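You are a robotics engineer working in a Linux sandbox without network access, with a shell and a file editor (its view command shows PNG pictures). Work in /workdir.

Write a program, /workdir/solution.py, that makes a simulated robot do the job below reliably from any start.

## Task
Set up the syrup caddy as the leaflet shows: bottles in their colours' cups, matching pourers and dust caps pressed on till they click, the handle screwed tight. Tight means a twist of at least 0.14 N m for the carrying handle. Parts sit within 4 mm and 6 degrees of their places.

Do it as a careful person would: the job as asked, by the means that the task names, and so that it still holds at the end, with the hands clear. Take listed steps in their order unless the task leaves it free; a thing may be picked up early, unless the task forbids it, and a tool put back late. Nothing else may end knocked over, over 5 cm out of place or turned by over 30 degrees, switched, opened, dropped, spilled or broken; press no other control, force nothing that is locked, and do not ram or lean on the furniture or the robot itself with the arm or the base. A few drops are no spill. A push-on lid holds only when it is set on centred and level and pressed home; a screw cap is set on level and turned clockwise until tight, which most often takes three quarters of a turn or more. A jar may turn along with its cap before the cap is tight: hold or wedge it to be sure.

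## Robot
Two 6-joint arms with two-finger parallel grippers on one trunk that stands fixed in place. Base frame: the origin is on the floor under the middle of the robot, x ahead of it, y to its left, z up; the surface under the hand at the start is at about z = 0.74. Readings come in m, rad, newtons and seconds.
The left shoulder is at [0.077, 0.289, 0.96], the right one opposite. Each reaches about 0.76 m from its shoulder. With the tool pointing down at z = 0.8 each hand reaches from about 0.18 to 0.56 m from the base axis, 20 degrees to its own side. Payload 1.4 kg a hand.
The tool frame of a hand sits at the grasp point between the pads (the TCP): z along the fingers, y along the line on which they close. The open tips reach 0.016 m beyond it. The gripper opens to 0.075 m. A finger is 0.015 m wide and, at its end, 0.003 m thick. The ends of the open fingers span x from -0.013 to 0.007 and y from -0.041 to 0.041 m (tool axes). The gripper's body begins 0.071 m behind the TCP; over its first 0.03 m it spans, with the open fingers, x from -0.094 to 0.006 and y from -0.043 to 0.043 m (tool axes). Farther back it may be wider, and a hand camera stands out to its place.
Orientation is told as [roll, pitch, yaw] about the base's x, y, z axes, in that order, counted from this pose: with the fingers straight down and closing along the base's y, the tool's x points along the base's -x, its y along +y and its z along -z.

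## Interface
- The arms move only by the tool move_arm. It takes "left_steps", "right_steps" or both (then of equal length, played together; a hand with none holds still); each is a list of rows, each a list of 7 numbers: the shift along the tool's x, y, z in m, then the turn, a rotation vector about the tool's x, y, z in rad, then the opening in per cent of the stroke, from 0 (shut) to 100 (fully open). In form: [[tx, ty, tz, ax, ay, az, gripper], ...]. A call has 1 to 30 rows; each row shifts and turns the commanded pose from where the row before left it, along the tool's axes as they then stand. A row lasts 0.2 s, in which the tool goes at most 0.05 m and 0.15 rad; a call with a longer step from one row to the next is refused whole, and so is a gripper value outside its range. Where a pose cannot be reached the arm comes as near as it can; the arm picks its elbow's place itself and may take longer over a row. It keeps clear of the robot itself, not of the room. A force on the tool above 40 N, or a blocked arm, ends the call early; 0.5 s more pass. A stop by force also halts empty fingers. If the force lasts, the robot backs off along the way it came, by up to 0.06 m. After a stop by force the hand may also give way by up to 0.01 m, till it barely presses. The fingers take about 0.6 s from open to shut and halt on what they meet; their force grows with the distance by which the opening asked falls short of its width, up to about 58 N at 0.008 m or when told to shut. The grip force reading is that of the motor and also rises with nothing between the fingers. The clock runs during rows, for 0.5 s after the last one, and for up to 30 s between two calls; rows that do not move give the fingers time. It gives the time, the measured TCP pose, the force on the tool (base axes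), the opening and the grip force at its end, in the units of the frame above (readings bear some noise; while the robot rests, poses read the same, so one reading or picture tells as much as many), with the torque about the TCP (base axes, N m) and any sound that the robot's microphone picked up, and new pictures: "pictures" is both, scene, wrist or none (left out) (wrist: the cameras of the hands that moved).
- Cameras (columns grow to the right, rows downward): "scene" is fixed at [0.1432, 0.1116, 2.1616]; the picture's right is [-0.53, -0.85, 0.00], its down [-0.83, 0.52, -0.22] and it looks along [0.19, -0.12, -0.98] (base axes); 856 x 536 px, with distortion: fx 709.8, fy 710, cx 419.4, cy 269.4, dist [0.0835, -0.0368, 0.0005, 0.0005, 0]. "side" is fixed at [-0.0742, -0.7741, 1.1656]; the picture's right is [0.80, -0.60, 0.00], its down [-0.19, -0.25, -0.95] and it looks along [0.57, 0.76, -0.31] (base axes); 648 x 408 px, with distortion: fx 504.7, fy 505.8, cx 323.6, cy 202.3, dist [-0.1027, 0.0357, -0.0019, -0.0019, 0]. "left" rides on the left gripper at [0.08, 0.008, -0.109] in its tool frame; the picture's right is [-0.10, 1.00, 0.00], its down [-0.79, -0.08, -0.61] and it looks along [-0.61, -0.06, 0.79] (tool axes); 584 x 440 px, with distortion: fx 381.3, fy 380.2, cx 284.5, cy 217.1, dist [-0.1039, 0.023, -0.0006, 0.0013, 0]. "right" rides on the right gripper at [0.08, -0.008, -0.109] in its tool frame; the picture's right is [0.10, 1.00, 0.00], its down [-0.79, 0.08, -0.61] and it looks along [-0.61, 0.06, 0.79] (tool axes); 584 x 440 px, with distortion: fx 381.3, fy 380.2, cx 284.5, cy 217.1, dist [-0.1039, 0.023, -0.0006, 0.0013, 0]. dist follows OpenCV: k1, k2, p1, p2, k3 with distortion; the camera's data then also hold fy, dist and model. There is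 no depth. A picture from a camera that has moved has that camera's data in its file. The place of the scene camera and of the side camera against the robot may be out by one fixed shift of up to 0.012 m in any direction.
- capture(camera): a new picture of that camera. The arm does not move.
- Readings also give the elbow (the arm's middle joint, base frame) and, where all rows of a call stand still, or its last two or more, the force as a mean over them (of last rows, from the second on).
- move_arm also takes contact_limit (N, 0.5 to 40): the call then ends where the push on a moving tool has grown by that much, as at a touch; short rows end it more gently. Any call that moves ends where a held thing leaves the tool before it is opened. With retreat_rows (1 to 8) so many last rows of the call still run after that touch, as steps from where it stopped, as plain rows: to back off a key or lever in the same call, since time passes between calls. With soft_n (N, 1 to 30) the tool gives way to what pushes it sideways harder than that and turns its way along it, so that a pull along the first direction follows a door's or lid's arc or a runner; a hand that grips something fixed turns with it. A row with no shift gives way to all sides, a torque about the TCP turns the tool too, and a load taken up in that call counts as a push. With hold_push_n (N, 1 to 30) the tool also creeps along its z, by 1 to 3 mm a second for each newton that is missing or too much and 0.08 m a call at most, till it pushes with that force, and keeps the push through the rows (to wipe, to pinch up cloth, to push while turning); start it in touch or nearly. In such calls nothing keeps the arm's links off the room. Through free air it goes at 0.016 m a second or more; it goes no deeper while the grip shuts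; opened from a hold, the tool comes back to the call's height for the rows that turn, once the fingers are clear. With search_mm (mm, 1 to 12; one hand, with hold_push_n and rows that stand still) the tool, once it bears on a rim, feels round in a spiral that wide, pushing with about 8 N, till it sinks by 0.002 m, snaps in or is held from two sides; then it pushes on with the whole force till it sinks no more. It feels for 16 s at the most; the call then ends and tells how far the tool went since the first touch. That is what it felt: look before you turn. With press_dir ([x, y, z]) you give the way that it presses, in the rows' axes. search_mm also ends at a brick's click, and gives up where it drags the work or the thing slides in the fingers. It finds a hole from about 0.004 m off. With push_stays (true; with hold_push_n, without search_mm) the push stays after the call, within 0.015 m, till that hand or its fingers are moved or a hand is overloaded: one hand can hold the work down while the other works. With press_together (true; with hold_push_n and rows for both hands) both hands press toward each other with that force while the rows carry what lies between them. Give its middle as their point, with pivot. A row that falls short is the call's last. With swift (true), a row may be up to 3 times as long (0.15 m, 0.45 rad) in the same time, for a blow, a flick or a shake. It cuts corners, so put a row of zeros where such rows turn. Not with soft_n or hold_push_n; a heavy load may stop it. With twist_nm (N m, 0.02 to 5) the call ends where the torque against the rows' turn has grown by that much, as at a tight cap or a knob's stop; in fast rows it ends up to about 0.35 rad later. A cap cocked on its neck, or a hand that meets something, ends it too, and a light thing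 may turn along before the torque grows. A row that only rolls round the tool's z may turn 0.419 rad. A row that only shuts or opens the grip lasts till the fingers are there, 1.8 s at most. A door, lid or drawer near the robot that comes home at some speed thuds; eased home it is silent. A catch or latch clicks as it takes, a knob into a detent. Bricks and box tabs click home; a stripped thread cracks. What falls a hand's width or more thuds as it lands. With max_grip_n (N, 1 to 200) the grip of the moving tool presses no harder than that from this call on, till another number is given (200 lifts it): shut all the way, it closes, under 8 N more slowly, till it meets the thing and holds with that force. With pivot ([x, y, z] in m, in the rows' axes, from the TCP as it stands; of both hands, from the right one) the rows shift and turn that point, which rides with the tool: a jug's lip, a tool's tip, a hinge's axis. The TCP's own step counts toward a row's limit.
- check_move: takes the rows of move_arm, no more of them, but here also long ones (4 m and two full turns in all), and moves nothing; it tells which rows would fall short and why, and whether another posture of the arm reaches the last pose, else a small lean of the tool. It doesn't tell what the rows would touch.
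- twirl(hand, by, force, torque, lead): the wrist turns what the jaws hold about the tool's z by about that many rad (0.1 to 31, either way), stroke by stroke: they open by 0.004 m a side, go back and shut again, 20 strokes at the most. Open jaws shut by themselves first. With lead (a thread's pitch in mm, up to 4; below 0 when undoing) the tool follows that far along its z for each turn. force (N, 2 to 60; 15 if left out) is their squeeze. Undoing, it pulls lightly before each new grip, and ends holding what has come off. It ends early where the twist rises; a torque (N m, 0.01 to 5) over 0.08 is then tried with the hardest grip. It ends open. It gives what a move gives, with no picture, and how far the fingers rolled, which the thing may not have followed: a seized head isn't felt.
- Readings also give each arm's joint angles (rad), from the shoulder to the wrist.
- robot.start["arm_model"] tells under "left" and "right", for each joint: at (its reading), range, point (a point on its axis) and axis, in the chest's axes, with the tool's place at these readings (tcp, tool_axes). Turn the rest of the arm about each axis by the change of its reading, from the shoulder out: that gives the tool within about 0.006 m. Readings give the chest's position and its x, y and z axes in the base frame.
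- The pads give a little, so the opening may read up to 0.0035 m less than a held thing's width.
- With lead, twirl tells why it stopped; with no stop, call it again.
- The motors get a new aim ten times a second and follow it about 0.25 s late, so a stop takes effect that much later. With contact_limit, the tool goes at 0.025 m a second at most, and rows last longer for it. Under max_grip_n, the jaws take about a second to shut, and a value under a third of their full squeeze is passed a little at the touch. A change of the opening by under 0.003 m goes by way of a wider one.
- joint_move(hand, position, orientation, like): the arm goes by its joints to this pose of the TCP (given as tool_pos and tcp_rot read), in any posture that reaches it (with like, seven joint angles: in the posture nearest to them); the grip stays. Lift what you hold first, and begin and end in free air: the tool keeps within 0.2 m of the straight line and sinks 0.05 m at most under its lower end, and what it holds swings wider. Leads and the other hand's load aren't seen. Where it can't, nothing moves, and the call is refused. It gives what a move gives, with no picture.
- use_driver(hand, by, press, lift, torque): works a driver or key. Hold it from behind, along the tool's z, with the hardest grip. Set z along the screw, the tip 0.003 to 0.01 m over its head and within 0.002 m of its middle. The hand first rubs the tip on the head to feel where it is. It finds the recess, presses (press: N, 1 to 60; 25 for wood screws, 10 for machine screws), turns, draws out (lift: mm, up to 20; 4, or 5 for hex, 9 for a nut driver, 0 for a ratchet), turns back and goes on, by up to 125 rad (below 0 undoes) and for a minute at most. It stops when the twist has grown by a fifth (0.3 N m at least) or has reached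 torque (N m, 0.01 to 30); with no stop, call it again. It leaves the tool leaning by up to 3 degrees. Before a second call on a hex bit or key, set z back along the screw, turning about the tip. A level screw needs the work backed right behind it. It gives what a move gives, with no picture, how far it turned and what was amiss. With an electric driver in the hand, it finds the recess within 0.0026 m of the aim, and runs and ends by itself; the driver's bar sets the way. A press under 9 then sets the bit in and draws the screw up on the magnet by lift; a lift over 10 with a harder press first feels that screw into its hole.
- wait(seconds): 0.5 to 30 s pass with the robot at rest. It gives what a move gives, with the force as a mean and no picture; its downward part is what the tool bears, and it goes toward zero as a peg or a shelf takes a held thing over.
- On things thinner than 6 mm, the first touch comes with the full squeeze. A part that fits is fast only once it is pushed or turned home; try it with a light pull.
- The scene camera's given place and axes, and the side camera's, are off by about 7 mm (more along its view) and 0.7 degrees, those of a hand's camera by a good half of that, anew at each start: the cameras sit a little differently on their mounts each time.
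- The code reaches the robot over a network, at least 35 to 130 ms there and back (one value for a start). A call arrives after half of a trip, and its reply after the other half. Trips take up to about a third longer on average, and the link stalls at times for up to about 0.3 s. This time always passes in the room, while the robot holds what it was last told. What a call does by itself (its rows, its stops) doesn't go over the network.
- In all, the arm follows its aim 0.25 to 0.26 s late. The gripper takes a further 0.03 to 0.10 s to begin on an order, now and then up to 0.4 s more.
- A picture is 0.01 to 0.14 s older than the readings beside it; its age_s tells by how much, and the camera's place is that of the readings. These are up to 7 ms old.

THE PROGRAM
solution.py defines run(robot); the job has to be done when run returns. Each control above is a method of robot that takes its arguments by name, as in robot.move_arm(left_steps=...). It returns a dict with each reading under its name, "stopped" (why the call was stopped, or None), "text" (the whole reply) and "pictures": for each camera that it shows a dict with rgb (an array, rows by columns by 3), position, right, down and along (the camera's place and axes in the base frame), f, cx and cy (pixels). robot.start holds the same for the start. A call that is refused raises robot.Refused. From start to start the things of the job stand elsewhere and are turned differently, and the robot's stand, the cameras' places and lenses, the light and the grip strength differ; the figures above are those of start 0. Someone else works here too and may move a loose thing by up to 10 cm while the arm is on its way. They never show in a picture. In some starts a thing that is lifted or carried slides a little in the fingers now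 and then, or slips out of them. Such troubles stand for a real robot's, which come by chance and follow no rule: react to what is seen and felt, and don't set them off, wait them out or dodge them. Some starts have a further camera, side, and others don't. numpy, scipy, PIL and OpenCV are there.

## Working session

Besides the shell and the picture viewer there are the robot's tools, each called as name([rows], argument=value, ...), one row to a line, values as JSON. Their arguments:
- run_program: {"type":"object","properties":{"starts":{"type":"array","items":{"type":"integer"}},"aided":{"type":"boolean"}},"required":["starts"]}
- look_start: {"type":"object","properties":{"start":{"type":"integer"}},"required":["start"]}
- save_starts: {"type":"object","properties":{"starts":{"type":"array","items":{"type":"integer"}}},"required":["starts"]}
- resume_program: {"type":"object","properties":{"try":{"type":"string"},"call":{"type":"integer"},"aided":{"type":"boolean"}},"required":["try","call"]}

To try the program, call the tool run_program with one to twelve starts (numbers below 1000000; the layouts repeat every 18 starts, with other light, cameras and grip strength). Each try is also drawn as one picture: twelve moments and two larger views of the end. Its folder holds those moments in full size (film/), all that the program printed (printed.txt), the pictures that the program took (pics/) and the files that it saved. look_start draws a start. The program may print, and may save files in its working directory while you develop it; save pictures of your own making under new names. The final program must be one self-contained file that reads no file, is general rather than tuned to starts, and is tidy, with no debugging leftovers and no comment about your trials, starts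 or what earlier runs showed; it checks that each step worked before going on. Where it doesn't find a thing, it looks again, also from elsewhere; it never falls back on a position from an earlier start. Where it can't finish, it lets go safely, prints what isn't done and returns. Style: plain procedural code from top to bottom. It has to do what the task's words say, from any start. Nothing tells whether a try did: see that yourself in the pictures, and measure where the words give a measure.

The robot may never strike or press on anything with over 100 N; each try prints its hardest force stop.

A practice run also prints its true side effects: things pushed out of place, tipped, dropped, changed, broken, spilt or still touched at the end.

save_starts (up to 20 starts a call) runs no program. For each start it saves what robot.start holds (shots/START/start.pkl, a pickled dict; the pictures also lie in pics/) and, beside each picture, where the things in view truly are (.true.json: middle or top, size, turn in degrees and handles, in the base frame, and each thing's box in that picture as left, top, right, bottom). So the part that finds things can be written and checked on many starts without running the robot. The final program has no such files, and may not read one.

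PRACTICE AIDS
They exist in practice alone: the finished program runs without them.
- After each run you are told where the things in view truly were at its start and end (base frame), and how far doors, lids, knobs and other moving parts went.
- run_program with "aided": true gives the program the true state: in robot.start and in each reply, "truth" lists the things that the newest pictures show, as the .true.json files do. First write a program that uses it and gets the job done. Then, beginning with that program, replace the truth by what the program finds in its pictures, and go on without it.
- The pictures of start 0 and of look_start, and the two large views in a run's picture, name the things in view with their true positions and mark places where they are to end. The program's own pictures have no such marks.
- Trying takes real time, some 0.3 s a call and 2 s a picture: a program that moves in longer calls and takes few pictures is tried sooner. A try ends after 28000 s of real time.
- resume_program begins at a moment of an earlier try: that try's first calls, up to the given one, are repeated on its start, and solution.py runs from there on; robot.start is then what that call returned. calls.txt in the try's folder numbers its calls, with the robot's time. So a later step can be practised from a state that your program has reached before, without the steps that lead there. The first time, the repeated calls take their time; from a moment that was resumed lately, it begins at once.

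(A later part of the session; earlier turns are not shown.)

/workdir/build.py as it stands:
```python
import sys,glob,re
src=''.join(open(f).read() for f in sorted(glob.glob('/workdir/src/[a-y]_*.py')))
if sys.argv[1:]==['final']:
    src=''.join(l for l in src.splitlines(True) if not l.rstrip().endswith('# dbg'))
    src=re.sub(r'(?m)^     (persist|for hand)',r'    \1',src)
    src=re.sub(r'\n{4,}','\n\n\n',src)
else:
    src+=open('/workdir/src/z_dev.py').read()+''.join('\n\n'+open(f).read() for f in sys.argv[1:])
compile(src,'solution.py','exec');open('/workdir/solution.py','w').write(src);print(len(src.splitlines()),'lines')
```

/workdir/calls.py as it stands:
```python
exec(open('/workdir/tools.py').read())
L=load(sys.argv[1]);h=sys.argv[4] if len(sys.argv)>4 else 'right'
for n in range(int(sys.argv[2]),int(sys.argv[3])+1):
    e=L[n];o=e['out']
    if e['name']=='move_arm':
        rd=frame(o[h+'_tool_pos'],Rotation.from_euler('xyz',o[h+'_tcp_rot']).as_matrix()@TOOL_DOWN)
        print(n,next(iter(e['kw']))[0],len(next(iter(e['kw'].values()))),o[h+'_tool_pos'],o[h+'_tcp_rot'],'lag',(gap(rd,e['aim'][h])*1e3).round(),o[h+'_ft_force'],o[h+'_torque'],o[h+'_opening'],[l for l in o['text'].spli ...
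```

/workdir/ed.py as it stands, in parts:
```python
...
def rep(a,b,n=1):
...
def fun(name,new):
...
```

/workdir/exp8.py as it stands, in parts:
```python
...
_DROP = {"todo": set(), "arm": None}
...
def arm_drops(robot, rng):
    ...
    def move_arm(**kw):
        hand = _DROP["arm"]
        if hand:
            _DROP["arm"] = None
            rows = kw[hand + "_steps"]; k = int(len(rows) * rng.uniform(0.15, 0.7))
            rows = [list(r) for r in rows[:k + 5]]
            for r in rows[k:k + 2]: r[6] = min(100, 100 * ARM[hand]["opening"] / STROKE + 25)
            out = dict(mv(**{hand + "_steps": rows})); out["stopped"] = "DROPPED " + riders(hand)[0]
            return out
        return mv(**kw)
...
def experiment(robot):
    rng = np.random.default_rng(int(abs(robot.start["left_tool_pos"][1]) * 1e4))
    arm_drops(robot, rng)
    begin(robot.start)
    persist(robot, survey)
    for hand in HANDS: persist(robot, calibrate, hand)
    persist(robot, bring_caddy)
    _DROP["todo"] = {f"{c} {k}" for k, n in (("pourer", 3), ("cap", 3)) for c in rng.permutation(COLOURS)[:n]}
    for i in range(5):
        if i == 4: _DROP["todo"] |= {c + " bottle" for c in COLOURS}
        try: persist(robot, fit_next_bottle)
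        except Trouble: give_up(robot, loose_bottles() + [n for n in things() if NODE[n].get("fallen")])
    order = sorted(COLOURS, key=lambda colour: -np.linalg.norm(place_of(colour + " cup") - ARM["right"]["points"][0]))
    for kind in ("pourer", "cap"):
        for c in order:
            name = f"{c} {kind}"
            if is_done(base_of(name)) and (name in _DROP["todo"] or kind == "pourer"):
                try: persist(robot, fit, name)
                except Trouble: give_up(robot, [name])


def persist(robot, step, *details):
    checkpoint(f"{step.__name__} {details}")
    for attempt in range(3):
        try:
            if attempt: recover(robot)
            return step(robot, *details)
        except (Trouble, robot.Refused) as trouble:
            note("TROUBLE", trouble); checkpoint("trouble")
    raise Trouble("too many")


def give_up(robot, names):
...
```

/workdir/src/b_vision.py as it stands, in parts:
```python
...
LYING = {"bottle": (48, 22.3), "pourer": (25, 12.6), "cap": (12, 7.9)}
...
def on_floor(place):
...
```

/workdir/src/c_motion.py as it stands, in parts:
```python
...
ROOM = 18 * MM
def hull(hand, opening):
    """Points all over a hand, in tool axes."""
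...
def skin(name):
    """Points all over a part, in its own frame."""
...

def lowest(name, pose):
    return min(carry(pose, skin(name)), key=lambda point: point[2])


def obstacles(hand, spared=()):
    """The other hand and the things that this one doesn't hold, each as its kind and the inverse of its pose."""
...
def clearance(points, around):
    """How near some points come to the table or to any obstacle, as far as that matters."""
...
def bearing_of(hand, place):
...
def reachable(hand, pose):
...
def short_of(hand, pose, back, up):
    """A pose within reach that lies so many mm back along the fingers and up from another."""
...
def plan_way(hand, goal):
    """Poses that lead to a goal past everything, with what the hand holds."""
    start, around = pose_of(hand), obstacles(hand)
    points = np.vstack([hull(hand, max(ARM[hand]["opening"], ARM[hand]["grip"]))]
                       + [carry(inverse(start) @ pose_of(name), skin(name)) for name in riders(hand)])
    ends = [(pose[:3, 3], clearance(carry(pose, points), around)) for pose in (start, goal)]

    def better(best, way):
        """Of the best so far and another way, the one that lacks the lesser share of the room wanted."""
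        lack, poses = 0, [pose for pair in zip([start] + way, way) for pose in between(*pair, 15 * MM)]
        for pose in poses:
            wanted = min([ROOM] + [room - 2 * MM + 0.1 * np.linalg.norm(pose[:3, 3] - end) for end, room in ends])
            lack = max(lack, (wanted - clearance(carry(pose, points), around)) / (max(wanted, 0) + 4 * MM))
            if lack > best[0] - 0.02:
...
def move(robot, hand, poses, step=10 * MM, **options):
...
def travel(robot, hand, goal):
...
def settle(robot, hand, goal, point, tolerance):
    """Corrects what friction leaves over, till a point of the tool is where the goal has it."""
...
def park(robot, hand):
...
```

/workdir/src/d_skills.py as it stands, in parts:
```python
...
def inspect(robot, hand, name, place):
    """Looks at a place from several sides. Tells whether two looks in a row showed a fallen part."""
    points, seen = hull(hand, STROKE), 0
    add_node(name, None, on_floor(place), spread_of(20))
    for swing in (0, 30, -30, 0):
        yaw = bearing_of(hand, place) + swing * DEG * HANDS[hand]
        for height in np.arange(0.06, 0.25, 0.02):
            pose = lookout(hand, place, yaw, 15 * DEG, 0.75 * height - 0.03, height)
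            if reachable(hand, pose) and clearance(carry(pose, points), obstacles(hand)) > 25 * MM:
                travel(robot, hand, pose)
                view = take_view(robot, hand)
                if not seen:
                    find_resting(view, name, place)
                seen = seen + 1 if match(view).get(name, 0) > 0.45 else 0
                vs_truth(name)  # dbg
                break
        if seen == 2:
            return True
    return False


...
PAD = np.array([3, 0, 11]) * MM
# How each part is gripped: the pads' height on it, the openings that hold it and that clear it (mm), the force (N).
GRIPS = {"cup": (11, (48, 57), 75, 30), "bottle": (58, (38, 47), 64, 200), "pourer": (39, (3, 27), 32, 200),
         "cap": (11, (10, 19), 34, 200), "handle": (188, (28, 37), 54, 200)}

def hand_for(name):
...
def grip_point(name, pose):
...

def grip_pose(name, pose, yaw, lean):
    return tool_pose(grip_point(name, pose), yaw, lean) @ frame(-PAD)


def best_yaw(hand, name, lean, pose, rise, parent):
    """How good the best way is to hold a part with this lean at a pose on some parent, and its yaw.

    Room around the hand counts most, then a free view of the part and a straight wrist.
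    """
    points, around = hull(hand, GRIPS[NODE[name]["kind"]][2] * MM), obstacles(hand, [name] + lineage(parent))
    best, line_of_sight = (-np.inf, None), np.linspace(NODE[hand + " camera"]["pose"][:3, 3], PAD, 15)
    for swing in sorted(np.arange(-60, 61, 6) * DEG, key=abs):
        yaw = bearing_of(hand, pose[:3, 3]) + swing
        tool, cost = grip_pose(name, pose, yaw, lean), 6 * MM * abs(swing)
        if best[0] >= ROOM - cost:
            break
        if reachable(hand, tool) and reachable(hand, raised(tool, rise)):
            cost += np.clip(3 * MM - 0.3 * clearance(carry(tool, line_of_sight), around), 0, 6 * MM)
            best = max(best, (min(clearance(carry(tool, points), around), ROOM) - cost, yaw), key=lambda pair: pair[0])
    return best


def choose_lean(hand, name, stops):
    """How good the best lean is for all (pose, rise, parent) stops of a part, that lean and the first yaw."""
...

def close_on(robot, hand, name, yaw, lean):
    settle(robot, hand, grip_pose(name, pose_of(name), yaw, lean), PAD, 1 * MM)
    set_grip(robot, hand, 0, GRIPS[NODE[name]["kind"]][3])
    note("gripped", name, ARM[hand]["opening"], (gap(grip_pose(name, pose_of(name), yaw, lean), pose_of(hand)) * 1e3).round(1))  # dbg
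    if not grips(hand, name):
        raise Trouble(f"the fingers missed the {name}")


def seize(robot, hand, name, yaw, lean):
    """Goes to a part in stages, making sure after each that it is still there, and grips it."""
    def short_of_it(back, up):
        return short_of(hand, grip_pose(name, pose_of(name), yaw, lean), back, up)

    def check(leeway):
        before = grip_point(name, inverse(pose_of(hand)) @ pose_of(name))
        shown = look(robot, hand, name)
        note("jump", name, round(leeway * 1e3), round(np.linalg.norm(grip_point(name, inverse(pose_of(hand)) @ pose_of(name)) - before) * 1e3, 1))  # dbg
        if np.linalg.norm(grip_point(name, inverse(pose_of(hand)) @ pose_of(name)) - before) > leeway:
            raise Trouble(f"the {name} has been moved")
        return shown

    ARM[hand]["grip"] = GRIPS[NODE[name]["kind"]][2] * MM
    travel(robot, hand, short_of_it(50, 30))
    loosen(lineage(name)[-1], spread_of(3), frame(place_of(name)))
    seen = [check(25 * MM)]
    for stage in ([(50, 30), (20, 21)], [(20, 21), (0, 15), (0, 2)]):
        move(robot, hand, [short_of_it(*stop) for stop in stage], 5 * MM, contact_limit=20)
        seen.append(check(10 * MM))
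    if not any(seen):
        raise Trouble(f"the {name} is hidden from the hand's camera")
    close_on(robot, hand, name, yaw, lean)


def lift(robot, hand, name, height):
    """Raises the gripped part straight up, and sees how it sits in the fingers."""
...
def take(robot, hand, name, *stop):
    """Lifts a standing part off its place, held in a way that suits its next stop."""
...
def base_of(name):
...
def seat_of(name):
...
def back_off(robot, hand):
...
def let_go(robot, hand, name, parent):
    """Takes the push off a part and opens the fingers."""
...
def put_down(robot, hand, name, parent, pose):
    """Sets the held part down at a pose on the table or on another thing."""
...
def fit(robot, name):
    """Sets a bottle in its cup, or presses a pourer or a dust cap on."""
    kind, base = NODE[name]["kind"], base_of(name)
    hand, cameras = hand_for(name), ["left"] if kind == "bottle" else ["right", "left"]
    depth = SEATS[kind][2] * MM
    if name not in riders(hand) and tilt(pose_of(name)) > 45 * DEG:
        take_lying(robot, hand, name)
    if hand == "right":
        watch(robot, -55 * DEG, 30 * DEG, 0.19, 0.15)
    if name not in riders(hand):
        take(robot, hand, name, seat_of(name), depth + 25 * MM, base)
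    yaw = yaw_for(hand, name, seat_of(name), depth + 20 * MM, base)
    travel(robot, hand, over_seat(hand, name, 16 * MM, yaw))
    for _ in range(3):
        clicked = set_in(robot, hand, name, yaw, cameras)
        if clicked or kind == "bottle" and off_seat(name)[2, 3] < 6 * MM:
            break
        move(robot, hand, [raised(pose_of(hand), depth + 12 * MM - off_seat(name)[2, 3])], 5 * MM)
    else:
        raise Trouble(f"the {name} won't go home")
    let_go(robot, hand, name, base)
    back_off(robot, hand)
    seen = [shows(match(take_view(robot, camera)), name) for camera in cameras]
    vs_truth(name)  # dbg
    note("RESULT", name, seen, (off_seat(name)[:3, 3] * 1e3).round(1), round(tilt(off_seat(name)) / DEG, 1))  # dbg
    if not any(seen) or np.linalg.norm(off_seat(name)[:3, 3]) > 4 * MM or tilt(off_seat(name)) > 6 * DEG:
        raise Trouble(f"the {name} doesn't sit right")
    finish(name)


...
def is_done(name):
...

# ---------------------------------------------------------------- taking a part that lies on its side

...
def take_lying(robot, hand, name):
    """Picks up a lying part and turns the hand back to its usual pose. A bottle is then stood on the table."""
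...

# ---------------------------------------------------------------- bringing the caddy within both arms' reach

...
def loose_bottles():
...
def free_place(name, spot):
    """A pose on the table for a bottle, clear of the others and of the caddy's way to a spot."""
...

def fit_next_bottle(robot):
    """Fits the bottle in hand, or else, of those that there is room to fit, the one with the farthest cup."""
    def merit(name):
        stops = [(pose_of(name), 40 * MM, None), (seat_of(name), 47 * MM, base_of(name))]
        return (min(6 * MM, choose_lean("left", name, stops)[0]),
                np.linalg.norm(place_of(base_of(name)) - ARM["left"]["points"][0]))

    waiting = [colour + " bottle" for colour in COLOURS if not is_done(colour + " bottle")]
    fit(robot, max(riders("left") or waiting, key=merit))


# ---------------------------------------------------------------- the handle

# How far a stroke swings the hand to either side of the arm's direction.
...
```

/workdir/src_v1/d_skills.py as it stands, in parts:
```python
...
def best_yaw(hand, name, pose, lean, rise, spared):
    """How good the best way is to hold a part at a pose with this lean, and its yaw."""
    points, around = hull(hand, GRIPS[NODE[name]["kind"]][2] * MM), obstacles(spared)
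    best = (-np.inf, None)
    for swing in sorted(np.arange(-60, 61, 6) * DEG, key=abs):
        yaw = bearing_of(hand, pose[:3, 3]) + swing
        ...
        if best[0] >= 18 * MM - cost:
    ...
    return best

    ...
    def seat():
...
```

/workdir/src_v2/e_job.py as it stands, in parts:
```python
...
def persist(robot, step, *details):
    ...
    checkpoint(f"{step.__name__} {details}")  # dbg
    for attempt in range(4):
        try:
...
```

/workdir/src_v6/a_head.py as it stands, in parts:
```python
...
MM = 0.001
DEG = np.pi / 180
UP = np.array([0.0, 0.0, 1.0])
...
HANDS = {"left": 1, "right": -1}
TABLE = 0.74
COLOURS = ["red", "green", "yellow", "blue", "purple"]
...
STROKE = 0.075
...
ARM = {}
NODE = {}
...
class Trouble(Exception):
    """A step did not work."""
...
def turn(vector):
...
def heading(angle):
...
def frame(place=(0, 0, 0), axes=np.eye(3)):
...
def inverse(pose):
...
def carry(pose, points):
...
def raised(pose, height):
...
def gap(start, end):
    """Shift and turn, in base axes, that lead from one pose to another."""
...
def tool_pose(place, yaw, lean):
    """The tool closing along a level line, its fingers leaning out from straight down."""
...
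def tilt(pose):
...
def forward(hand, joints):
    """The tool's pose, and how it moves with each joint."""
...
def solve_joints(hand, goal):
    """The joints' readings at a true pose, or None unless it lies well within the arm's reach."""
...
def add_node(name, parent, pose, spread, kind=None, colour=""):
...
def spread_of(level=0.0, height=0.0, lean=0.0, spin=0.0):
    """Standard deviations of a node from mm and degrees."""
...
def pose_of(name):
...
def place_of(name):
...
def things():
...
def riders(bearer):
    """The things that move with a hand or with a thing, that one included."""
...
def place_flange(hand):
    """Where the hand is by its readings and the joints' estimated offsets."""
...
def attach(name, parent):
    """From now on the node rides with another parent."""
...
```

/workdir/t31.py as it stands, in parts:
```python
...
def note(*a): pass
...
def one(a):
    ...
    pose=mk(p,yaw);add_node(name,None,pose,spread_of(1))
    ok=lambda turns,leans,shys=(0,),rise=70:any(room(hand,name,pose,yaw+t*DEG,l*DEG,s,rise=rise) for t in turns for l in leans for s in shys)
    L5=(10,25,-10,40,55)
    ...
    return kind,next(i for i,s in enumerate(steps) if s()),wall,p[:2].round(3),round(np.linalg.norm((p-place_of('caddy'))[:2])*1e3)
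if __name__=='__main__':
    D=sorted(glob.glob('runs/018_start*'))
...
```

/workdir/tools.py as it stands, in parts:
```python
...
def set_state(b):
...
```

```bash
cd /workdir && cat > e5.py <<'E'
from ed import *
rep('''    points, seen = hull(hand, STROKE), 0
    add_node(name, None, on_floor(place), spread_of(20))
    for swing in (0, 30, -30, 0):
''','''    points, seen = hull(hand, STROKE), 0
    for swing in (0, 30, -30, 0):
        if not seen:
            add_node(name, None, on_floor(place), spread_of(20))
''')
fun('grip_pose','''
def grip_pose(name, pose, yaw, lean, offset=np.eye(4)):
    return tool_pose(grip_point(name, pose), yaw, lean) @ offset @ frame(-PAD)


def view_cost(hand, tool, around):
    """How much room it is worth that obstacles stand between a hand's camera and its pads."""
    line_of_sight = np.linspace(NODE[hand + " camera"]["pose"][:3, 3], PAD, 15)
    return np.clip(3 * MM - 0.3 * clearance(carry(tool, line_of_sight), around), 0, 6 * MM)
''')
rep('''    best, line_of_sight = (-np.inf, None), np.linspace(NODE[hand + " camera"]["pose"][:3, 3], PAD, 15)
''','''    best = (-np.inf, None)
''')
rep('''cost += np.clip(3 * MM - 0.3 * clearance(carry(tool, line_of_sight), around), 0, 6 * MM)''','cost += view_cost(hand, tool, around)')
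rep('''def close_on(robot, hand, name, yaw, lean):
    settle(robot, hand, grip_pose(name, pose_of(name), yaw, lean), PAD, 1 * MM)''','''def close_on(robot, hand, name, *grip):
    settle(robot, hand, grip_pose(name, pose_of(name), *grip), PAD, 1 * MM)''')
rep('(gap(grip_pose(name, pose_of(name), yaw, lean), pose_of(hand))','(gap(grip_pose(name, pose_of(name), *grip), pose_of(hand))')
rep('def seize(robot, hand, name, yaw, lean):','def seize(robot, hand, name, *grip):')
rep('return short_of(hand, grip_pose(name, pose_of(name), yaw, lean), back, up)','return short_of(hand, grip_pose(name, pose_of(name), *grip), back, up)')
rep('''camera")
    close_on(robot, hand, name, yaw, lean)''','''camera")
    close_on(robot, hand, name, *grip)''')
rep('"bottle": (58, (38, 47), 64, 200)','"bottle": (58, (38, 55), 64, 200)')
rep('"cap": (11, (10, 19), 34, 200)','"cap": (11, (10, 29), 34, 200)')
s=open('src/d_skills.py').read()
a=s.index('# ---------------------------------------------------------------- taking a part that lies');b=s.index('# ---------------------------------------------------------------- bringing the caddy')
s=s[:a]+'''# ---------------------------------------------------------------- taking a part that fell

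def lies(pose):
    return tilt(pose) > 45 * DEG


def righting_grip(pose):
    """The yaw and the lean that hold a lying part at the slant at which it can be set upright."""
    return np.arctan2(pose[1, 2], pose[0, 2]), 60 * DEG - tilt(pose)


def can_rise(hand, tool, height):
    return reachable(hand, tool) and reachable(hand, raised(tool, height))


def room_to_fit(name, pose, parent):
    """How good the best grip is that takes a standing part from a pose to its seat."""
    stops = [(pose, 40 * MM, parent), (seat_of(name), 47 * MM, base_of(name))]
    return choose_lean(hand_for(name), name, stops)[0]


def is_handy(hand, name, pose, parent, play=0.0):
    """Whether a part can be taken from a pose in the way that fitting it needs, with some play in its yaw."""
    if not lies(pose):
        return room_to_fit(name, pose, parent) > -4 * MM
    yaw, lean = righting_grip(pose)
    points, around = hull(hand, GRIPS[NODE[name]["kind"]][2] * MM), obstacles(hand, [name])
    return all(can_rise(hand, tool, 70 * MM) and clearance(carry(tool, points), around) > -2 * MM
               for tool in (grip_pose(name, pose, yaw + angle, lean) for angle in {-play, play}))


def awkward_grip(hand, name):
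    """The roomiest of many grips on a part that is hemmed in or far off, or None. It may be a little askew."""
    pose, kind, chance = pose_of(name), NODE[name]["kind"], np.random.default_rng()
    points, around, best = hull(hand, GRIPS[kind][2] * MM), obstacles(hand, [name]), (-np.inf, None)
    sides = np.arange(0, 360, 10 if tilt(pose) < 20 * DEG else 90 if kind == "cap" and lies(pose) else 180) * DEG
    for _ in range(3000):
        askew = chance.uniform(-1, 1, 4) * chance.uniform() ** 0.3
        grip = (righting_grip(pose)[0] + chance.choice(sides) + 20 * DEG * askew[0], chance.uniform(-15, 60) * DEG,
                frame(np.r_[0.6 * LYING[kind][1] * MM * askew[1:3], 0], turn([20 * DEG * askew[3], 0, 0])))
        tool = grip_pose(name, pose, *grip)
        room = min(clearance(carry(tool, points), around + [(kind, inverse(pose))]), 4 * MM)
        score = room - view_cost(hand, tool, around) / 2 - MM * (askew @ askew + abs(grip[1] - 15 * DEG))
        if room > -1.5 * MM and score > best[0] and can_rise(hand, tool, 35 * MM):
            stages = [short_of(hand, tool, *stop) for stop in ((20, 21), (50, 30))]
            if all(clearance(carry(stage, points), around) > 2 * MM for stage in stages):
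                best = (score, grip)
    note("awkward", name, best[1] and (round(best[0] * 1e3, 1), round((best[1][0] - righting_grip(pose)[0]) / DEG), round(best[1][1] / DEG), (gap(np.eye(4), best[1][2]) * [1e3, 1e3, 0, 57, 0, 0]).round()))  # dbg
    return best[1]


def laying_pose(hand, name):
    """The tool's pose that lays the held part on a free place, handy or else turned as far that way as it goes."""
    tool, held, around, points = pose_of(hand), NODE[name]["pose"], obstacles(hand), loaded_hull(hand, STROKE)
    height, choices = TABLE + tool[2, 3] - carry(tool, loaded_hull(hand, ARM[hand]["opening"]))[:, 2].min(), []
    for place in [np.array([x, y * HANDS[hand], height]) for y in (0.18, 0.26, 0.34) for x in (0.33, 0.29, 0.37)]:
        for angle in np.arange(-120, 121, 15) * DEG:
            goal = frame(place, turn(angle * UP) @ tool[:3, :3])
            if can_rise(hand, goal, 40 * MM) and clearance(carry(raised(goal, 25 * MM), points), around) > 15 * MM:
                outward = (goal @ held)[:3, 2] @ heading(bearing_of(hand, place))
                choices.append((0.2 * abs(angle) - outward, goal))
    if not choices:
        raise Trouble(f"there is no free place for the {name}")
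    goals = [goal for _, goal in sorted(choices, key=lambda choice: choice[0])]
    return next((goal for goal in goals if is_handy(hand, name, goal @ held, None, 12 * DEG)), goals[0])


def lay_out(robot, hand, name):
    """Moves a part, as it stands or lies, to where it is easier to take."""
    grip = awkward_grip(hand, name)
    if grip is None:
        raise Trouble(f"there is no room to grip the {name} where it fell")
    seize(robot, hand, name, *grip)
    attach(name, hand)
    try:
        goal = laying_pose(hand, name)
        note("lay out", goal[:3, 3].round(3), round(gap(pose_of(hand), goal)[5] / DEG))  # dbg
        move(robot, hand, [short_of(hand, pose_of(hand), 0, 30)], 5 * MM)
        travel(robot, hand, raised(goal, 30 * MM))
        move(robot, hand, [raised(goal, 2 * MM)], 5 * MM, contact_limit=20)
    finally:
        let_go(robot, hand, name, None)
    back_off(robot, hand)
    if not inspect(robot, hand, name, grip_point(name, pose_of(name))):
        raise Trouble(f"the {name} has rolled away")


def retrieve(robot, hand, name):
    """Makes a fallen part handy. One that lies is picked up and righted, and a bottle is then stood on the table."""
    for _ in range(4):
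        if is_handy(hand, name, pose_of(name), NODE[name]["parent"]):
            break
        lay_out(robot, hand, name)
    else:
        raise Trouble(f"the {name} won't lie handy")
    if lies(pose_of(name)):
        seize(robot, hand, name, *righting_grip(pose_of(name)))
        lift(robot, hand, name, 50 * MM)
        park(robot, hand)
        if hand == "left":
            put_down(robot, hand, name, *NODE[name]["home"])


'''+s[b:]
open('src/d_skills.py','w').write(s)
rep('''    if name not in riders(hand) and tilt(pose_of(name)) > 45 * DEG:
        take_lying(robot, hand, name)''','''    if name not in riders(hand) and NODE[name].get("fallen"):
        retrieve(robot, hand, name)''')
rep('''    points = np.vstack([hull(hand, max(ARM[hand]["opening"], ARM[hand]["grip"]))]
                       + [carry(inverse(start) @ pose_of(name), skin(name)) for name in riders(hand)])
''','''    points = loaded_hull(hand, max(ARM[hand]["opening"], ARM[hand]["grip"]))
''')
rep('''def lowest(name, pose):''','''def loaded_hull(hand, opening):
    return np.vstack([hull(hand, opening)] + [carry(NODE[name]["pose"], skin(name)) for name in riders(hand)])


def lowest(name, pose):''')
fun('fit_next_bottle','''
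def fit_next_bottle(robot):
    """Fits the bottle in hand, or else, of those that there is room to fit, the one with the farthest cup."""
    def merit(name):
        if NODE[name].get("fallen"):
            room = ROOM if awkward_grip("left", name) else -np.inf
        else:
            room = min(6 * MM, room_to_fit(name, pose_of(name), None))
        return room, np.linalg.norm(place_of(base_of(name)) - ARM["left"]["points"][0])

    waiting = [colour + " bottle" for colour in COLOURS if not is_done(colour + " bottle")]
    fit(robot, riders("left")[0] if riders("left") else max(waiting, key=merit))
''')
E
python3 e5.py; python3 - <<'E'
s=open('/workdir/t31.py').read()
a=s.index("    ok=lambda");b=s.index("if __name__")
s=s[:a]+'''    home=frame(a);out='direct';t0=time.time();first=None
    def put(g):
        ARM[hand]['joints']=solve_joints(hand,g);ARM[hand]['read']=forward(hand,ARM[hand]['joints'])[0];place_flange(hand)
    for k in range(4):
        if is_handy(hand,name,pose_of(name),None): break
        g=awkward_grip(hand,name);out=f'lay{k+1}'
        if g is None: out=f'nogrip{k}';break
        put(grip_pose(name,pose_of(name),*g));attach(name,hand);ARM[hand]['opening']=GRIPS[kind][1][0]*MM+.005;ARM[hand]['grip']=0
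        try: goal=laying_pose(hand,name)
        except Trouble: out='noplace';break
        try: put(short_of(hand,pose_of(hand),0,30));plan_way(hand,raised(goal,.03))
        except Trouble: out='noway';break
        put(goal);attach(name,None)
    else: out='never'
    if kind=='bottle' and best_yaw(hand,name,60*DEG,home,.03,None)[0]<-.006: out+=' nohome'
    return kind,out,wall,p[:2].round(3).tolist(),time.time()-t0
if __name__=='__main__':
    from collections import Counter
    D=sorted(glob.glob('runs/018_start*'))
    with Pool(2) as P: R=P.map(one,[(D[i%len(D)],k,i) for k in LYING for i in range(60)],1)
    for k in LYING: print(k,Counter(r[1] for r in R if r[0]==k),'max t',max(r[4] for r in R if r[0]==k))
'''
open('/workdir/t36.py','w').write(s)
E
time OMP_NUM_THREADS=1 python3 t36.py; python3 - <<'E'
exec(open('/workdir/tools.py').read())
set_state(open('runs/018_start28/cp_752.bin','rb').read());print(np.degrees(ARM['left']['limits']).round())
E
```

```text
bottle Counter({'lay1': 47, 'direct': 6, 'lay2': 5, 'lay1 nohome': 2}) max t 7.87481951713562
pourer Counter({'lay1': 44, 'nogrip0': 8, 'direct': 5, 'never': 2, 'lay3': 1}) max t 11.732506036758423
cap Counter({'lay1': 48, 'direct': 5, 'lay2': 3, 'nogrip0': 3, 'lay3': 1}) max t 8.08601188659668
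[[-143.  -83.   32.  -83.    7. -113.]
 [ 168.  113.  170.   79.  173.  113.]]
real	5m22.959s
user	10m35.852s
sys	0m0.196s
```

```bash
cd /workdir && python3 - <<'E'
exec(open('/workdir/tools.py').read())
def note(*a): pass
for d in sorted(glob.glob('runs/018_start*')):
    l=[l for l in open(d+'/notes.txt',errors='ignore') if 'CHECKPOINT fit_next' in l][0];set_state(open(f'{d}/cp_{l.split()[0]}.bin','rb').read())
    o=[]
    for name in loose_bottles():
        keep=NODE[name]['pose'];NODE[name]['pose']=frame([.25,.42,1]);p=free_place(name,place_of('caddy'))
        o.append((p[:2,3].round(2).tolist(),[round(max(-99,best_yaw('left',name,l*DEG,p,.03,None)[0]*1e3)) for l in (55,65)]));NODE[name]['pose']=keep
    print(d[5:],o[:3])
E
```

```text
018_start28 [([0.36, 0.43], [18, 14]), ([0.36, 0.43], [18, 14]), ([0.36, 0.43], [18, 14])]
018_start32 [([0.36, 0.43], [18, 17]), ([0.36, 0.43], [18, 17]), ([0.36, 0.43], [18, 17])]
018_start36 [([0.36, 0.43], [18, 13]), ([0.36, 0.43], [18, 13]), ([0.36, 0.43], [18, 13])]
018_start40 [([0.36, 0.43], [18, 12]), ([0.36, 0.43], [18, 12]), ([0.36, 0.43], [18, 12])]
018_start41 [([0.36, 0.43], [18, 14]), ([0.36, 0.43], [18, 14]), ([0.36, 0.43], [18, 14])]
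018_start42 [([0.36, 0.43], [18, 17]), ([0.36, 0.43], [18, 17]), ([0.36, 0.43], [18, 17])]
018_start43 [([0.39, 0.35], [18, 15]), ([0.39, 0.35], [18, 15]), ([0.36, 0.43], [18, 15])]
018_start44 [([0.36, 0.43], [18, 15]), ([0.36, 0.43], [18, 15]), ([0.36, 0.43], [18, 15])]
```

```bash
cd /workdir && python3 - <<'E'
from ed import *
rep('''        if hand == "left":
            put_down(robot, hand, name, *NODE[name]["home"])''','''        if hand == "left":
            put_down(robot, hand, name, None, free_place(name, place_of("caddy")))''')
s=open('exp8.py').read()
s=s.replace('''            for r in rows[k:k + 2]: r[6]''','''            if hand == "left":
                w = (ARM[hand]["aim"][:3, :3].T @ heading(rng.uniform(0, 7)) * 0.13).tolist()
                rows = rows[:k] + [[0, 0, -0.004] + w + [0] for _ in range(3)] + [[0] * 7 for _ in range(6)]; k += 5
            for r in rows[k:k + (4 if hand == "left" else 2)]: r[6]''')
s=s.replace('''            out = dict(mv(''','''            if hand == "left": rows += [[0, 0, -0.03, 0, 0, 0, rows[-1][6]]] * 2 + [[0] * 7] * 3
            out = dict(mv(''')
s=s.replace('''        if i == 4: _DROP["todo"] |= {c + " bottle" for c in COLOURS}''','''        _DROP["todo"] -= {c + " bottle" for c in COLOURS}
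        if i in (1, 4): _DROP["todo"] |= {c + " bottle" for c in COLOURS}''')
s=s.replace('''give_up(robot, loose_bottles() + [n for n in things() if NODE[n].get("fallen")])''','''give_up(robot, [n for n in things() if NODE[n].get("fallen")])''')
s=s.replace("for attempt in range(3)","for attempt in range(4)")
open('exp8.py','w').write(s)
E
python3 build.py exp8.py
```

```text
2078 lines
```

run_program(starts=[3,10,13,23], aided=true)

```text
start 3: the program ran to its end; ended at 1406 s after 1075 calls; force stops 0; side effects: none; picture: runs/026_start3/film.png
truly, at the start (base frame, m): syrup caddy base middle [0.616, 0.039, 0.762], turned -93.0 degrees; red syrup bottle middle [0.42, 0.274, 0.801], turned -78.0 degrees; green syrup bottle middle [0.618, 0.258, 0.801], turned -109.0 degrees; yellow syrup bottle middle [0.483, 0.435, 0.801], turned -101.0 degrees; blue syrup bottle middle [0.549, 0.249, 0.801], turned -100.0 degrees; purple syrup bottle middle [0.545, 0.351, 0.801], turned -82.0 degrees; red pourer middle [0.508, -0.258, 0.785], turned -95.0 degrees; red dust cap middle [0.45, -0.358, 0.782], turned -95.0 degrees; green pourer middle [0.5, -0.362, 0.785], turned -95.0 degrees; green dust cap middle [0.463, -0.202, 0.782], turned -95.0 degrees; yellow pourer middle [0.517, -0.155, 0.785], turned -95.0 degrees; yellow dust cap middle [0.454, -0.306, 0.782], turned -95.0 degrees; blue pourer middle [0.513, -0.206, 0.785], turned -95.0 degrees; blue dust cap middle [0.468, -0.15, 0.782], turned -95.0 degrees; purple pourer middle [0.504, -0.31, 0.785], turned -95.0 degrees; purple dust cap middle [0.459, -0.254, 0.782], turned -95.0 degrees
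truly, at the end (base frame, m): syrup caddy base middle [0.423, 0.004, 0.762], turned -90.0 degrees; red syrup bottle middle [0.357, 0.004, 0.823], turned -119.0 degrees; green syrup bottle middle [0.404, -0.061, 0.823], turned -134.0 degrees; yellow syrup bottle middle [0.479, -0.035, 0.823], turned -156.0 degrees; blue syrup bottle middle [0.48, 0.044, 0.823], turned -126.0 degrees; purple syrup bottle middle [0.403, 0.068, 0.823], turned -67.0 degrees; red pourer middle [0.357, 0.004, 0.899], turned -128.0 degrees; red dust cap middle [0.45, -0.358, 0.782], turned -95.0 degrees; green pourer middle [0.404, -0.061, 0.899], turned -50.0 degrees; green dust cap middle [0.463, -0.201, 0.782], turned -90.0 degrees; yellow pourer middle [0.479, -0.035, 0.899], turned -76.0 degrees; yellow dust cap middle [0.479, -0.035, 0.928], turned -61.0 degrees; blue pourer middle [0.48, 0.044, 0.899], turned -56.0 degrees; blue dust cap middle [0.48, 0.044, 0.928], turned -75.0 degrees; purple pourer middle [0.403, 0.068, 0.899], turned -27.0 degrees; purple dust cap middle [0.403, 0.068, 0.928], turned 6.0 degrees

start 10: the program ran to its end; ended at 1103 s after 816 calls; force stops 0; side effects: syrup red on the floor; picture: runs/026_start10/film.png
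truly, at the start (base frame, m): syrup caddy base middle [0.607, 0.034, 0.762], turned -123.0 degrees; red syrup bottle middle [0.355, 0.239, 0.801], turned -85.0 degrees; green syrup bottle middle [0.685, 0.231, 0.801], turned -82.0 degrees; yellow syrup bottle middle [0.528, 0.293, 0.801], turned -81.0 degrees; blue syrup bottle middle [0.396, 0.161, 0.801], turned -64.0 degrees; purple syrup bottle middle [0.627, 0.42, 0.801], turned -98.0 degrees; red pourer middle [0.521, -0.278, 0.785], turned -99.0 degrees; red dust cap middle [0.456, -0.373, 0.782], turned -99.0 degrees; green pourer middle [0.505, -0.381, 0.785], turned -99.0 degrees; green dust cap middle [0.48, -0.219, 0.782], turned -99.0 degrees; yellow pourer middle [0.537, -0.175, 0.785], turned -99.0 degrees; yellow dust cap middle [0.464, -0.322, 0.782], turned -99.0 degrees; blue pourer middle [0.529, -0.227, 0.785], turned -99.0 degrees; blue dust cap middle [0.488, -0.168, 0.782], turned -99.0 degrees; purple pourer middle [0.513, -0.329, 0.785], turned -99.0 degrees; purple dust cap middle [0.472, -0.27, 0.782], turned -99.0 degrees
truly, at the end (base frame, m): syrup caddy base middle [0.397, 0.01, 0.762], turned -132.0 degrees; red syrup bottle middle [0.477, 0.677, 0.022], turned -70.0 degrees; green syrup bottle middle [0.34, -0.025, 0.823], turned -125.0 degrees; yellow syrup bottle middle [0.413, -0.056, 0.823], turned 164.0 degrees; blue syrup bottle middle [0.466, 0.004, 0.823], turned -78.0 degrees; purple syrup bottle middle [0.426, 0.072, 0.823], turned -139.0 degrees; red pourer middle [0.521, -0.278, 0.785], turned -99.0 degrees; red dust cap middle [0.456, -0.373, 0.782], turned -99.0 degrees; green pourer middle [0.34, -0.025, 0.899], turned -43.0 degrees; green dust cap middle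 [0.48, -0.219, 0.782], turned -99.0 degrees; yellow pourer middle [0.413, -0.056, 0.899], turned -77.0 degrees; yellow dust cap middle [0.413, -0.056, 0.928], turned -56.0 degrees; blue pourer middle [0.466, 0.004, 0.899], turned -62.0 degrees; blue dust cap middle [0.466, 0.004, 0.928], turned -61.0 degrees; purple pourer middle [0.426, 0.072, 0.899], turned 6.0 degrees; purple dust cap middle [0.472, -0.27, 0.782], turned -99.0 degrees

start 13: the program ran to its end; ended at 1286 s after 952 calls; force stops 0; side effects: none; picture: runs/026_start13/film.png
truly, at the start (base frame, m): syrup caddy base middle [0.585, 0.06, 0.762], turned -101.0 degrees; red syrup bottle middle [0.494, 0.316, 0.801], turned -53.0 degrees; green syrup bottle middle [0.609, 0.296, 0.801], turned -64.0 degrees; yellow syrup bottle middle [0.448, 0.47, 0.801], turned -81.0 degrees; blue syrup bottle middle [0.513, 0.23, 0.801], turned -79.0 degrees; purple syrup bottle middle [0.552, 0.413, 0.801], turned -65.0 degrees; red pourer middle [0.563, -0.285, 0.785], turned -107.0 degrees; red dust cap middle [0.485, -0.37, 0.782], turned -107.0 degrees; green pourer middle [0.533, -0.384, 0.785], turned -107.0 degrees; green dust cap middle [0.531, -0.22, 0.782], turned -107.0 degrees; yellow pourer middle [0.594, -0.185, 0.785], turned -107.0 degrees; yellow dust cap middle [0.5, -0.32, 0.782], turned -107.0 degrees; blue pourer middle [0.578, -0.235, 0.785], turned -107.0 degrees; blue dust cap middle [0.546, -0.171, 0.782], turned -107.0 degrees; purple pourer middle [0.548, -0.335, 0.785], turned -107.0 degrees; purple dust cap middle [0.515, -0.27, 0.782], turned -107.0 degrees
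truly, at the end (base frame, m): syrup caddy base middle [0.421, 0.003, 0.762], turned -96.0 degrees; red syrup bottle middle [0.494, 0.316, 0.801], turned -53.0 degrees; green syrup bottle middle [0.394, -0.06, 0.823], turned -106.0 degrees; yellow syrup bottle middle [0.473, -0.043, 0.823], turned -145.0 degrees; blue syrup bottle middle [0.482, 0.036, 0.823], turned 178.0 degrees; purple syrup bottle middle [0.409, 0.07, 0.823], turned -113.0 degrees; red pourer middle [0.563, -0.285, 0.785], turned -107.0 degrees; red dust cap middle [0.485, -0.37, 0.782], turned -107.0 degrees; green pourer middle [0.394, -0.06, 0.899], turned -180.0 degrees; green dust cap middle [0.394, -0.06, 0.928], turned -81.0 degrees; yellow pourer middle [0.473, -0.043, 0.899], turned -87.0 degrees; yellow dust cap middle [0.5, -0.32, 0.782], turned -107.0 degrees; blue pourer middle [0.482, 0.036, 0.899], turned -60.0 degrees; blue dust cap middle [0.546, -0.171, 0.782], turned -107.0 degrees; purple pourer middle [0.409, 0.07, 0.899], turned -34.0 degrees; purple dust cap middle [0.409, 0.07, 0.928], turned -49.0 degrees

start 23: the program ran to its end; ended at 657 s after 452 calls; force stops 0; side effects: none; picture: runs/026_start23/film.png
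truly, at the start (base frame, m): syrup caddy base middle [0.542, 0.048, 0.762], turned -96.0 degrees; red syrup bottle middle [0.393, 0.229, 0.801], turned -104.0 degrees; green syrup bottle middle [0.648, 0.263, 0.801], turned -74.0 degrees; yellow syrup bottle middle [0.498, 0.464, 0.801], turned -76.0 degrees; blue syrup bottle middle [0.566, 0.218, 0.801], turned -73.0 degrees; purple syrup bottle middle [0.561, 0.347, 0.801], turned -118.0 degrees; red pourer middle [0.521, -0.278, 0.785], turned -99.0 degrees; red dust cap middle [0.455, -0.373, 0.782], turned -99.0 degrees; green pourer middle [0.504, -0.381, 0.785], turned -99.0 degrees; green dust cap middle [0.48, -0.219, 0.782], turned -99.0 degrees; yellow pourer middle [0.538, -0.176, 0.785], turned -99.0 degrees; yellow dust cap middle [0.463, -0.322, 0.782], turned -99.0 degrees; blue pourer middle [0.529, -0.227, 0.785], turned -99.0 degrees; blue dust cap middle [0.488, -0.168, 0.782], turned -99.0 degrees; purple pourer middle [0.513, -0.33, 0.785], turned -99.0 degrees; purple dust cap middle [0.472, -0.27, 0.782], turned -99.0 degrees
truly, at the end (base frame, m): syrup caddy base middle [0.406, -0.006, 0.762], turned -97.0 degrees; red syrup bottle middle [0.393, 0.229, 0.801], turned -104.0 degrees; green syrup bottle middle [0.648, 0.263, 0.801], turned -74.0 degrees; yellow syrup bottle middle [0.457, -0.052, 0.823], turned -137.0 degrees; blue syrup bottle middle [0.503, 0.128, 0.801], turned -97.0 degrees; purple syrup bottle middle [0.561, 0.347, 0.801], turned -118.0 degrees; red pourer middle [0.521, -0.278, 0.785], turned -99.0 degrees; red dust cap middle [0.455, -0.373, 0.782], turned -99.0 degrees; green pourer middle [0.504, -0.381, 0.785], turned -99.0 degrees; green dust cap middle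 [0.48, -0.219, 0.782], turned -99.0 degrees; yellow pourer middle [0.457, -0.052, 0.899], turned -78.0 degrees; yellow dust cap middle [0.463, -0.322, 0.782], turned -99.0 degrees; blue pourer middle [0.529, -0.227, 0.785], turned -99.0 degrees; blue dust cap middle [0.488, -0.168, 0.782], turned -99.0 degrees; purple pourer middle [0.513, -0.33, 0.785], turned -99.0 degrees; purple dust cap middle [0.472, -0.27, 0.782], turned -99.0 degrees
```

```bash
cd /workdir && cat > dr.sh <<'E'
for d in runs/$1_start*; do echo "== $d"; grep -a "TROUBLE\|GIVE UP\|lay out\|awkward\|Error" $d/notes.txt | sed 's/TROUBLE the \(left\|right\) arm stopped: //;s/np.float64//;s/array//;s/\.,//g;s/  */ /g;s/[()]//g' | cut -c1-90 | tr '\n' '|'; echo; done
E
bash dr.sh 026
```

```text
== runs/026_start10
39 TROUBLE the caddy did not come along|48 TROUBLE the red cup is not where it was|133 DROPPED yellow bottle|147 awkward yellow bottle 3.9, 309, 16, [ 0 3 0 -0 0 0.]|291 DROPPED red bottle|311 TROUBLE can't find the red bottle|330 TROUBLE can't find the red bottle|349 TROUBLE can't find the red bottle|349 GIVE UP ['red bottle']|368 DROPPED purple pourer|383 awkward purple pourer 3.5, -4, 17, [-3 -3 0 -7 0 0.]|395 lay out [ 0.29 -0.26 0.763] -30|476 DROPPED blue pourer|659 DROPPED blue cap|745 DROPPED yellow cap|
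== runs/026_start13
107 DROPPED blue bottle|121 awkward blue bottle 3.9, -2, 18, [ 0 -1 0 -1 0 0.]|121 awkward blue bottle 4.0, 0, 16, [1 1 0 0 0 0.]|132 lay out [0.29 0.18 0.774] 0|144 awkward blue bottle 4.0, 0, 15, [1 1 0 1 0 0.]|155 lay out [0.29 0.18 0.773] 0|167 awkward blue bottle 3.9, 0, 16, [-1 -2 0 -2 0 0.]|179 lay out [0.29 0.18 0.773] 0|191 awkward blue bottle 4.0, 0, 16, [-1 1 0 -1 0 0.]|202 lay out [0.29 0.18 0.774] 0|214 TROUBLE the blue bottle won't lie handy|222 out of reach|229 out of reach|229 GIVE UP ['blue bottle']|232 TROUBLE the blue bottle is not where it was|239 TROUBLE the blue bottle is not where it was|251 awkward blue bottle 3.9, 181, 16, [0 3 0 3 0 0.]|251 awkward blue bottle 3.9, 179, 12, [-1 -1 0 1 0 0.]|265 lay out [0.33 0.26 0.775] -105|318 TROUBLE out of the left arm's reach|331 awkward blue bottle 3.9, 10, 14, [ 2 -0 0 -5 0 0.]|446 DROPPED purple bottle|600 DROPPED yellow pourer|686 DROPPED green pourer|701 awkward green pourer 3.9, 182, 14, [ 1 -1 0 -1 0 0.]|713 lay out [ 0.29 -0.18 0.763] -60|794 DROPPED purple cap|880 DROPPED green cap|
== runs/026_start23
98 DROPPED blue bottle|101 out of reach|114 awkward blue bottle 3.9, 39, 12, [ 2 -1 0 1 0 0.]|123 TROUBLE something holds the left hand off|137 TROUBLE something holds the left hand off|137 GIVE UP ['blue bottle']|146 TROUBLE something holds the left hand off|160 awkward blue bottle 3.9, 318, 13, [-1 -1 0 -2 0 0.]|169 TROUBLE something holds the left hand off|183 awkward blue bottle 4.0, 1, 14, [ 1 -2 0 -1 0 0.]|192 TROUBLE something holds the left hand off|206 awkward blue bottle 4.0, 130, 13, [-1 1 0 0 0 0.]|215 TROUBLE something holds the left hand off|215 GIVE UP ['blue bottle']|224 TROUBLE something holds the left hand off|238 awkward blue bottle 3.9, 72, 14, [-0 -3 0 0 0 0.]|247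 TROUBLE something holds the left hand off|261 awkward blue bottle 3.9, 91, 14, [ 3 -0 0 1 0 0.]|270 TROUBLE something holds the left hand off|284 awkward blue bottle 4.0, 92, 16, [-1 0 0 -1 0 0.]|293 TROUBLE something holds the left hand off|293 GIVE UP ['blue bottle']|302 TROUBLE something holds the left hand off|316 awkward blue bottle 3.9, 350, 15, [ 3 -1 0 -3 0 0.]|325 TROUBLE something holds the left hand off|339 awkward blue bottle 3.9, 79, 16, [ 1 -1 0 3 0 0.]|348 TROUBLE something holds the left hand off|362 awkward blue bottle 4.0, 119, 16, [-0 -0 0 2 0 0.]|371 TROUBLE something holds the left hand off|371 GIVE UP ['blue bottle']|388 DROPPED yellow pourer|
== runs/026_start3
103 DROPPED green bottle|117 awkward green bottle 3.9, 288, 13, [-2 -2 0 -1 0 0.]|267 DROPPED purple bottle|281 awkward purple bottle 4.0, 30, 13, [-0 -1 0 1 0 0.]|406 DROPPED purple pourer|421 awkward purple pourer 0.7, -10, 23, [2 0 0 6 0 0.]|433 lay out [ 0.29 -0.26 0.766] -30|438 out of reach|451 awkward purple pourer 4.0, -2, 15, [-1 -1 0 -1 0 0.]|462 lay out [ 0.29 -0.26 0.764] 0|474 awkward purple pourer 3.9, -4, 16, [-1 -0 0 -2 0 0.]|485 lay out [ 0.29 -0.26 0.764] 0|567 DROPPED yellow pourer|646 DROPPED red pourer|779 DROPPED blue cap|871 DROPPED purple cap|886 awkward purple cap 2.7, -8, 20, [-4 -0 0 0 0 0.]|893 out of reach|906 awkward purple cap 2.9, 272, 0, [-1 1 0 -0 0 0.]|917 lay out [ 0.29 -0.26 0.76] 0|1005 DROPPED yellow cap|
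```

```bash
cd /workdir && grep -ah "out of reach, app" runs/026_*/notes.txt | cut -c1-260; sed -n '/^114 /,/^137 /p' runs/026_start23/notes.txt | grep -av "CHECK\|resting\| way " | cut -c1-150 | head -30; python3 calls.py 026_start23 118 126 left | cut -c1-200; sed -n '/^33 /,/^48 /p' runs/026_start10/notes.txt | grep -av "CHECK\|resting\| way \| bottle " | cut -c1-150 | head -30
```

```text
133    !! None ['left hand out of reach, approached as far as the arm can: row 24 (row 24: joint 4 at its end (1 is at the shoulder); short by 0.006 m and 0.0 rad)']
222    !! None ["left hand out of reach, approached as far as the arm can: row 7 (row 7: the arm would meet the robot's body; short by 0.013 m and 0.017 rad)"]
229    !! None ["left hand out of reach, approached as far as the arm can: row 7 (row 7: the arm would meet the robot's body; short by 0.036 m and 0.052 rad)"]
446    !! None ['left hand out of reach, approached as far as the arm can: row 13 (row 13: joint 4 at its end (1 is at the shoulder); short by 0.002 m and 0.052 rad)']
98    !! None ['left hand out of reach, approached as far as the arm can: row 18 (row 18: joint 4 at its end (1 is at the shoulder); short by 0.021 m and 0.0 rad)']
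101    !! None ['left hand out of reach, approached as far as the arm can: row 8 (row 8: joint 4 at its end (1 is at the shoulder); short by 0.005 m and 0.017 rad)']
436    !! None ["right hand out of reach, approached as far as the arm can: row 1 (row 1: the arm would meet the robot's body; short by 0.004 m and 0.0 rad)"]
893    !! None ["right hand out of reach, approached as far as the arm can: row 5 (row 5: the arm would meet the robot's body; short by 0.004 m and 0.0 rad)"]
114    look left  0.2s bBot5 gBot5 pBot7 rBot4 Cad8 bCup9 pCup9
114    TRUTH blue bottle true [503 128 801] tilt 0 est-true [-1.  13.8 -1.2] est tilt 0.5
114 lean red bottle (20, -10, 18)
114 lean green bottle (30, -2, 15)
114 awkward blue bottle (np.float64(3.9), 39, 12, array([ 2., -1.,  0.,  1.,  0.,  0.]))
114 lean purple bottle (20, 7, 18)
114 lean blue bottle (25, -20, 15)
114 lean blue bottle (25, -20, 15)
117    look left  0.2s bBot5 gBot5 yBot7 Cad7 bCup9 pCup8 yCup9 yPou6
117    TRUTH blue bottle true [503 128 801] tilt 0 est-true [-1.  14.  -1.4] est tilt 0.6
117 jump blue bottle 25 1.3
120    look left  0.2s bBot5 gBot6 yBot8 Cad7 bCup8 pCup9 yCup8 yPou6
120    TRUTH blue bottle true [503 128 801] tilt 0 est-true [-0.9 13.8 -1.5] est tilt 0.6
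120 jump blue bottle 10 0.7
123    look left  0.2s bBot6 gBot7 Cad8 bCup8 pCup6 yCup8
123    TRUTH blue bottle true [503 128 801] tilt 0 est-true [-1.  13.8 -1.1] est tilt 0.5
123 jump blue bottle 10 0.7
123 TROUBLE something holds the left hand off
128 again caddy 0.7 [-1. -2.  0.  0.  0.  0.]
128 again rack 1.45 [-0.  1.  0.  0.  0.  0.]
128 bottle red 1.19 [0.386 0.238]
128 bottle green 1.13 [0.641 0.283]
128 bottle blue 1.05 [0.497 0.142]
128 bottle purple 0.99 [0.548 0.361]
128    look scene 0.2s bCap7 gCap8 pCap9 rCap9 yCap7 bCup9 gCup8 pCup8 rCup8 yCup6 Han9 bPou2 gPou4 pPou2 rPou6 yPou8 Sle9
128 lean red bottle (20, -11, 18)
128 lean green bottle (30, -2, 15)
128 lean blue bottle (30, -14, 15)
128 lean purple bottle (20, 7, 18)
128 lean blue bottle (30, -14, 15)
118 l 10 [0.4688, 0.14, 0.8581] [-0.032, -0.393, -0.326] lag [ 26. -13.  -6. -42. -75.  -9.] [-0.1, 0.0, 0.6] [0.02, 0.01, 0.02] 0.0641 []
121 l 11 [0.4748, 0.139, 0.8197] [-0.031, -0.394, -0.326] lag [ 29. -15.  -5. -42. -73.  -9.] [0.2, -0.5, 0.1] [-0.03, 0.03, 0.02] 0.0641 []
125 l 4 [0.4526, 0.1479, 0.9082] [-0.017, -0.309, -0.333] lag [ 21. -10.  -4. -39. -77.   0.] [-0.9, 0.1, -0.1] [-0.03, -0.01, 0.03] 0.0641 []
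126 l 11 [0.2513, 0.4197, 1.0636] [0.031, -0.316, -0.003] lag [ 11.  -5. -30. -43. -85.  -8.] [0.6, -0.1, 0.1] [0.01, -0.01, 0.03] 0.0641 []
```

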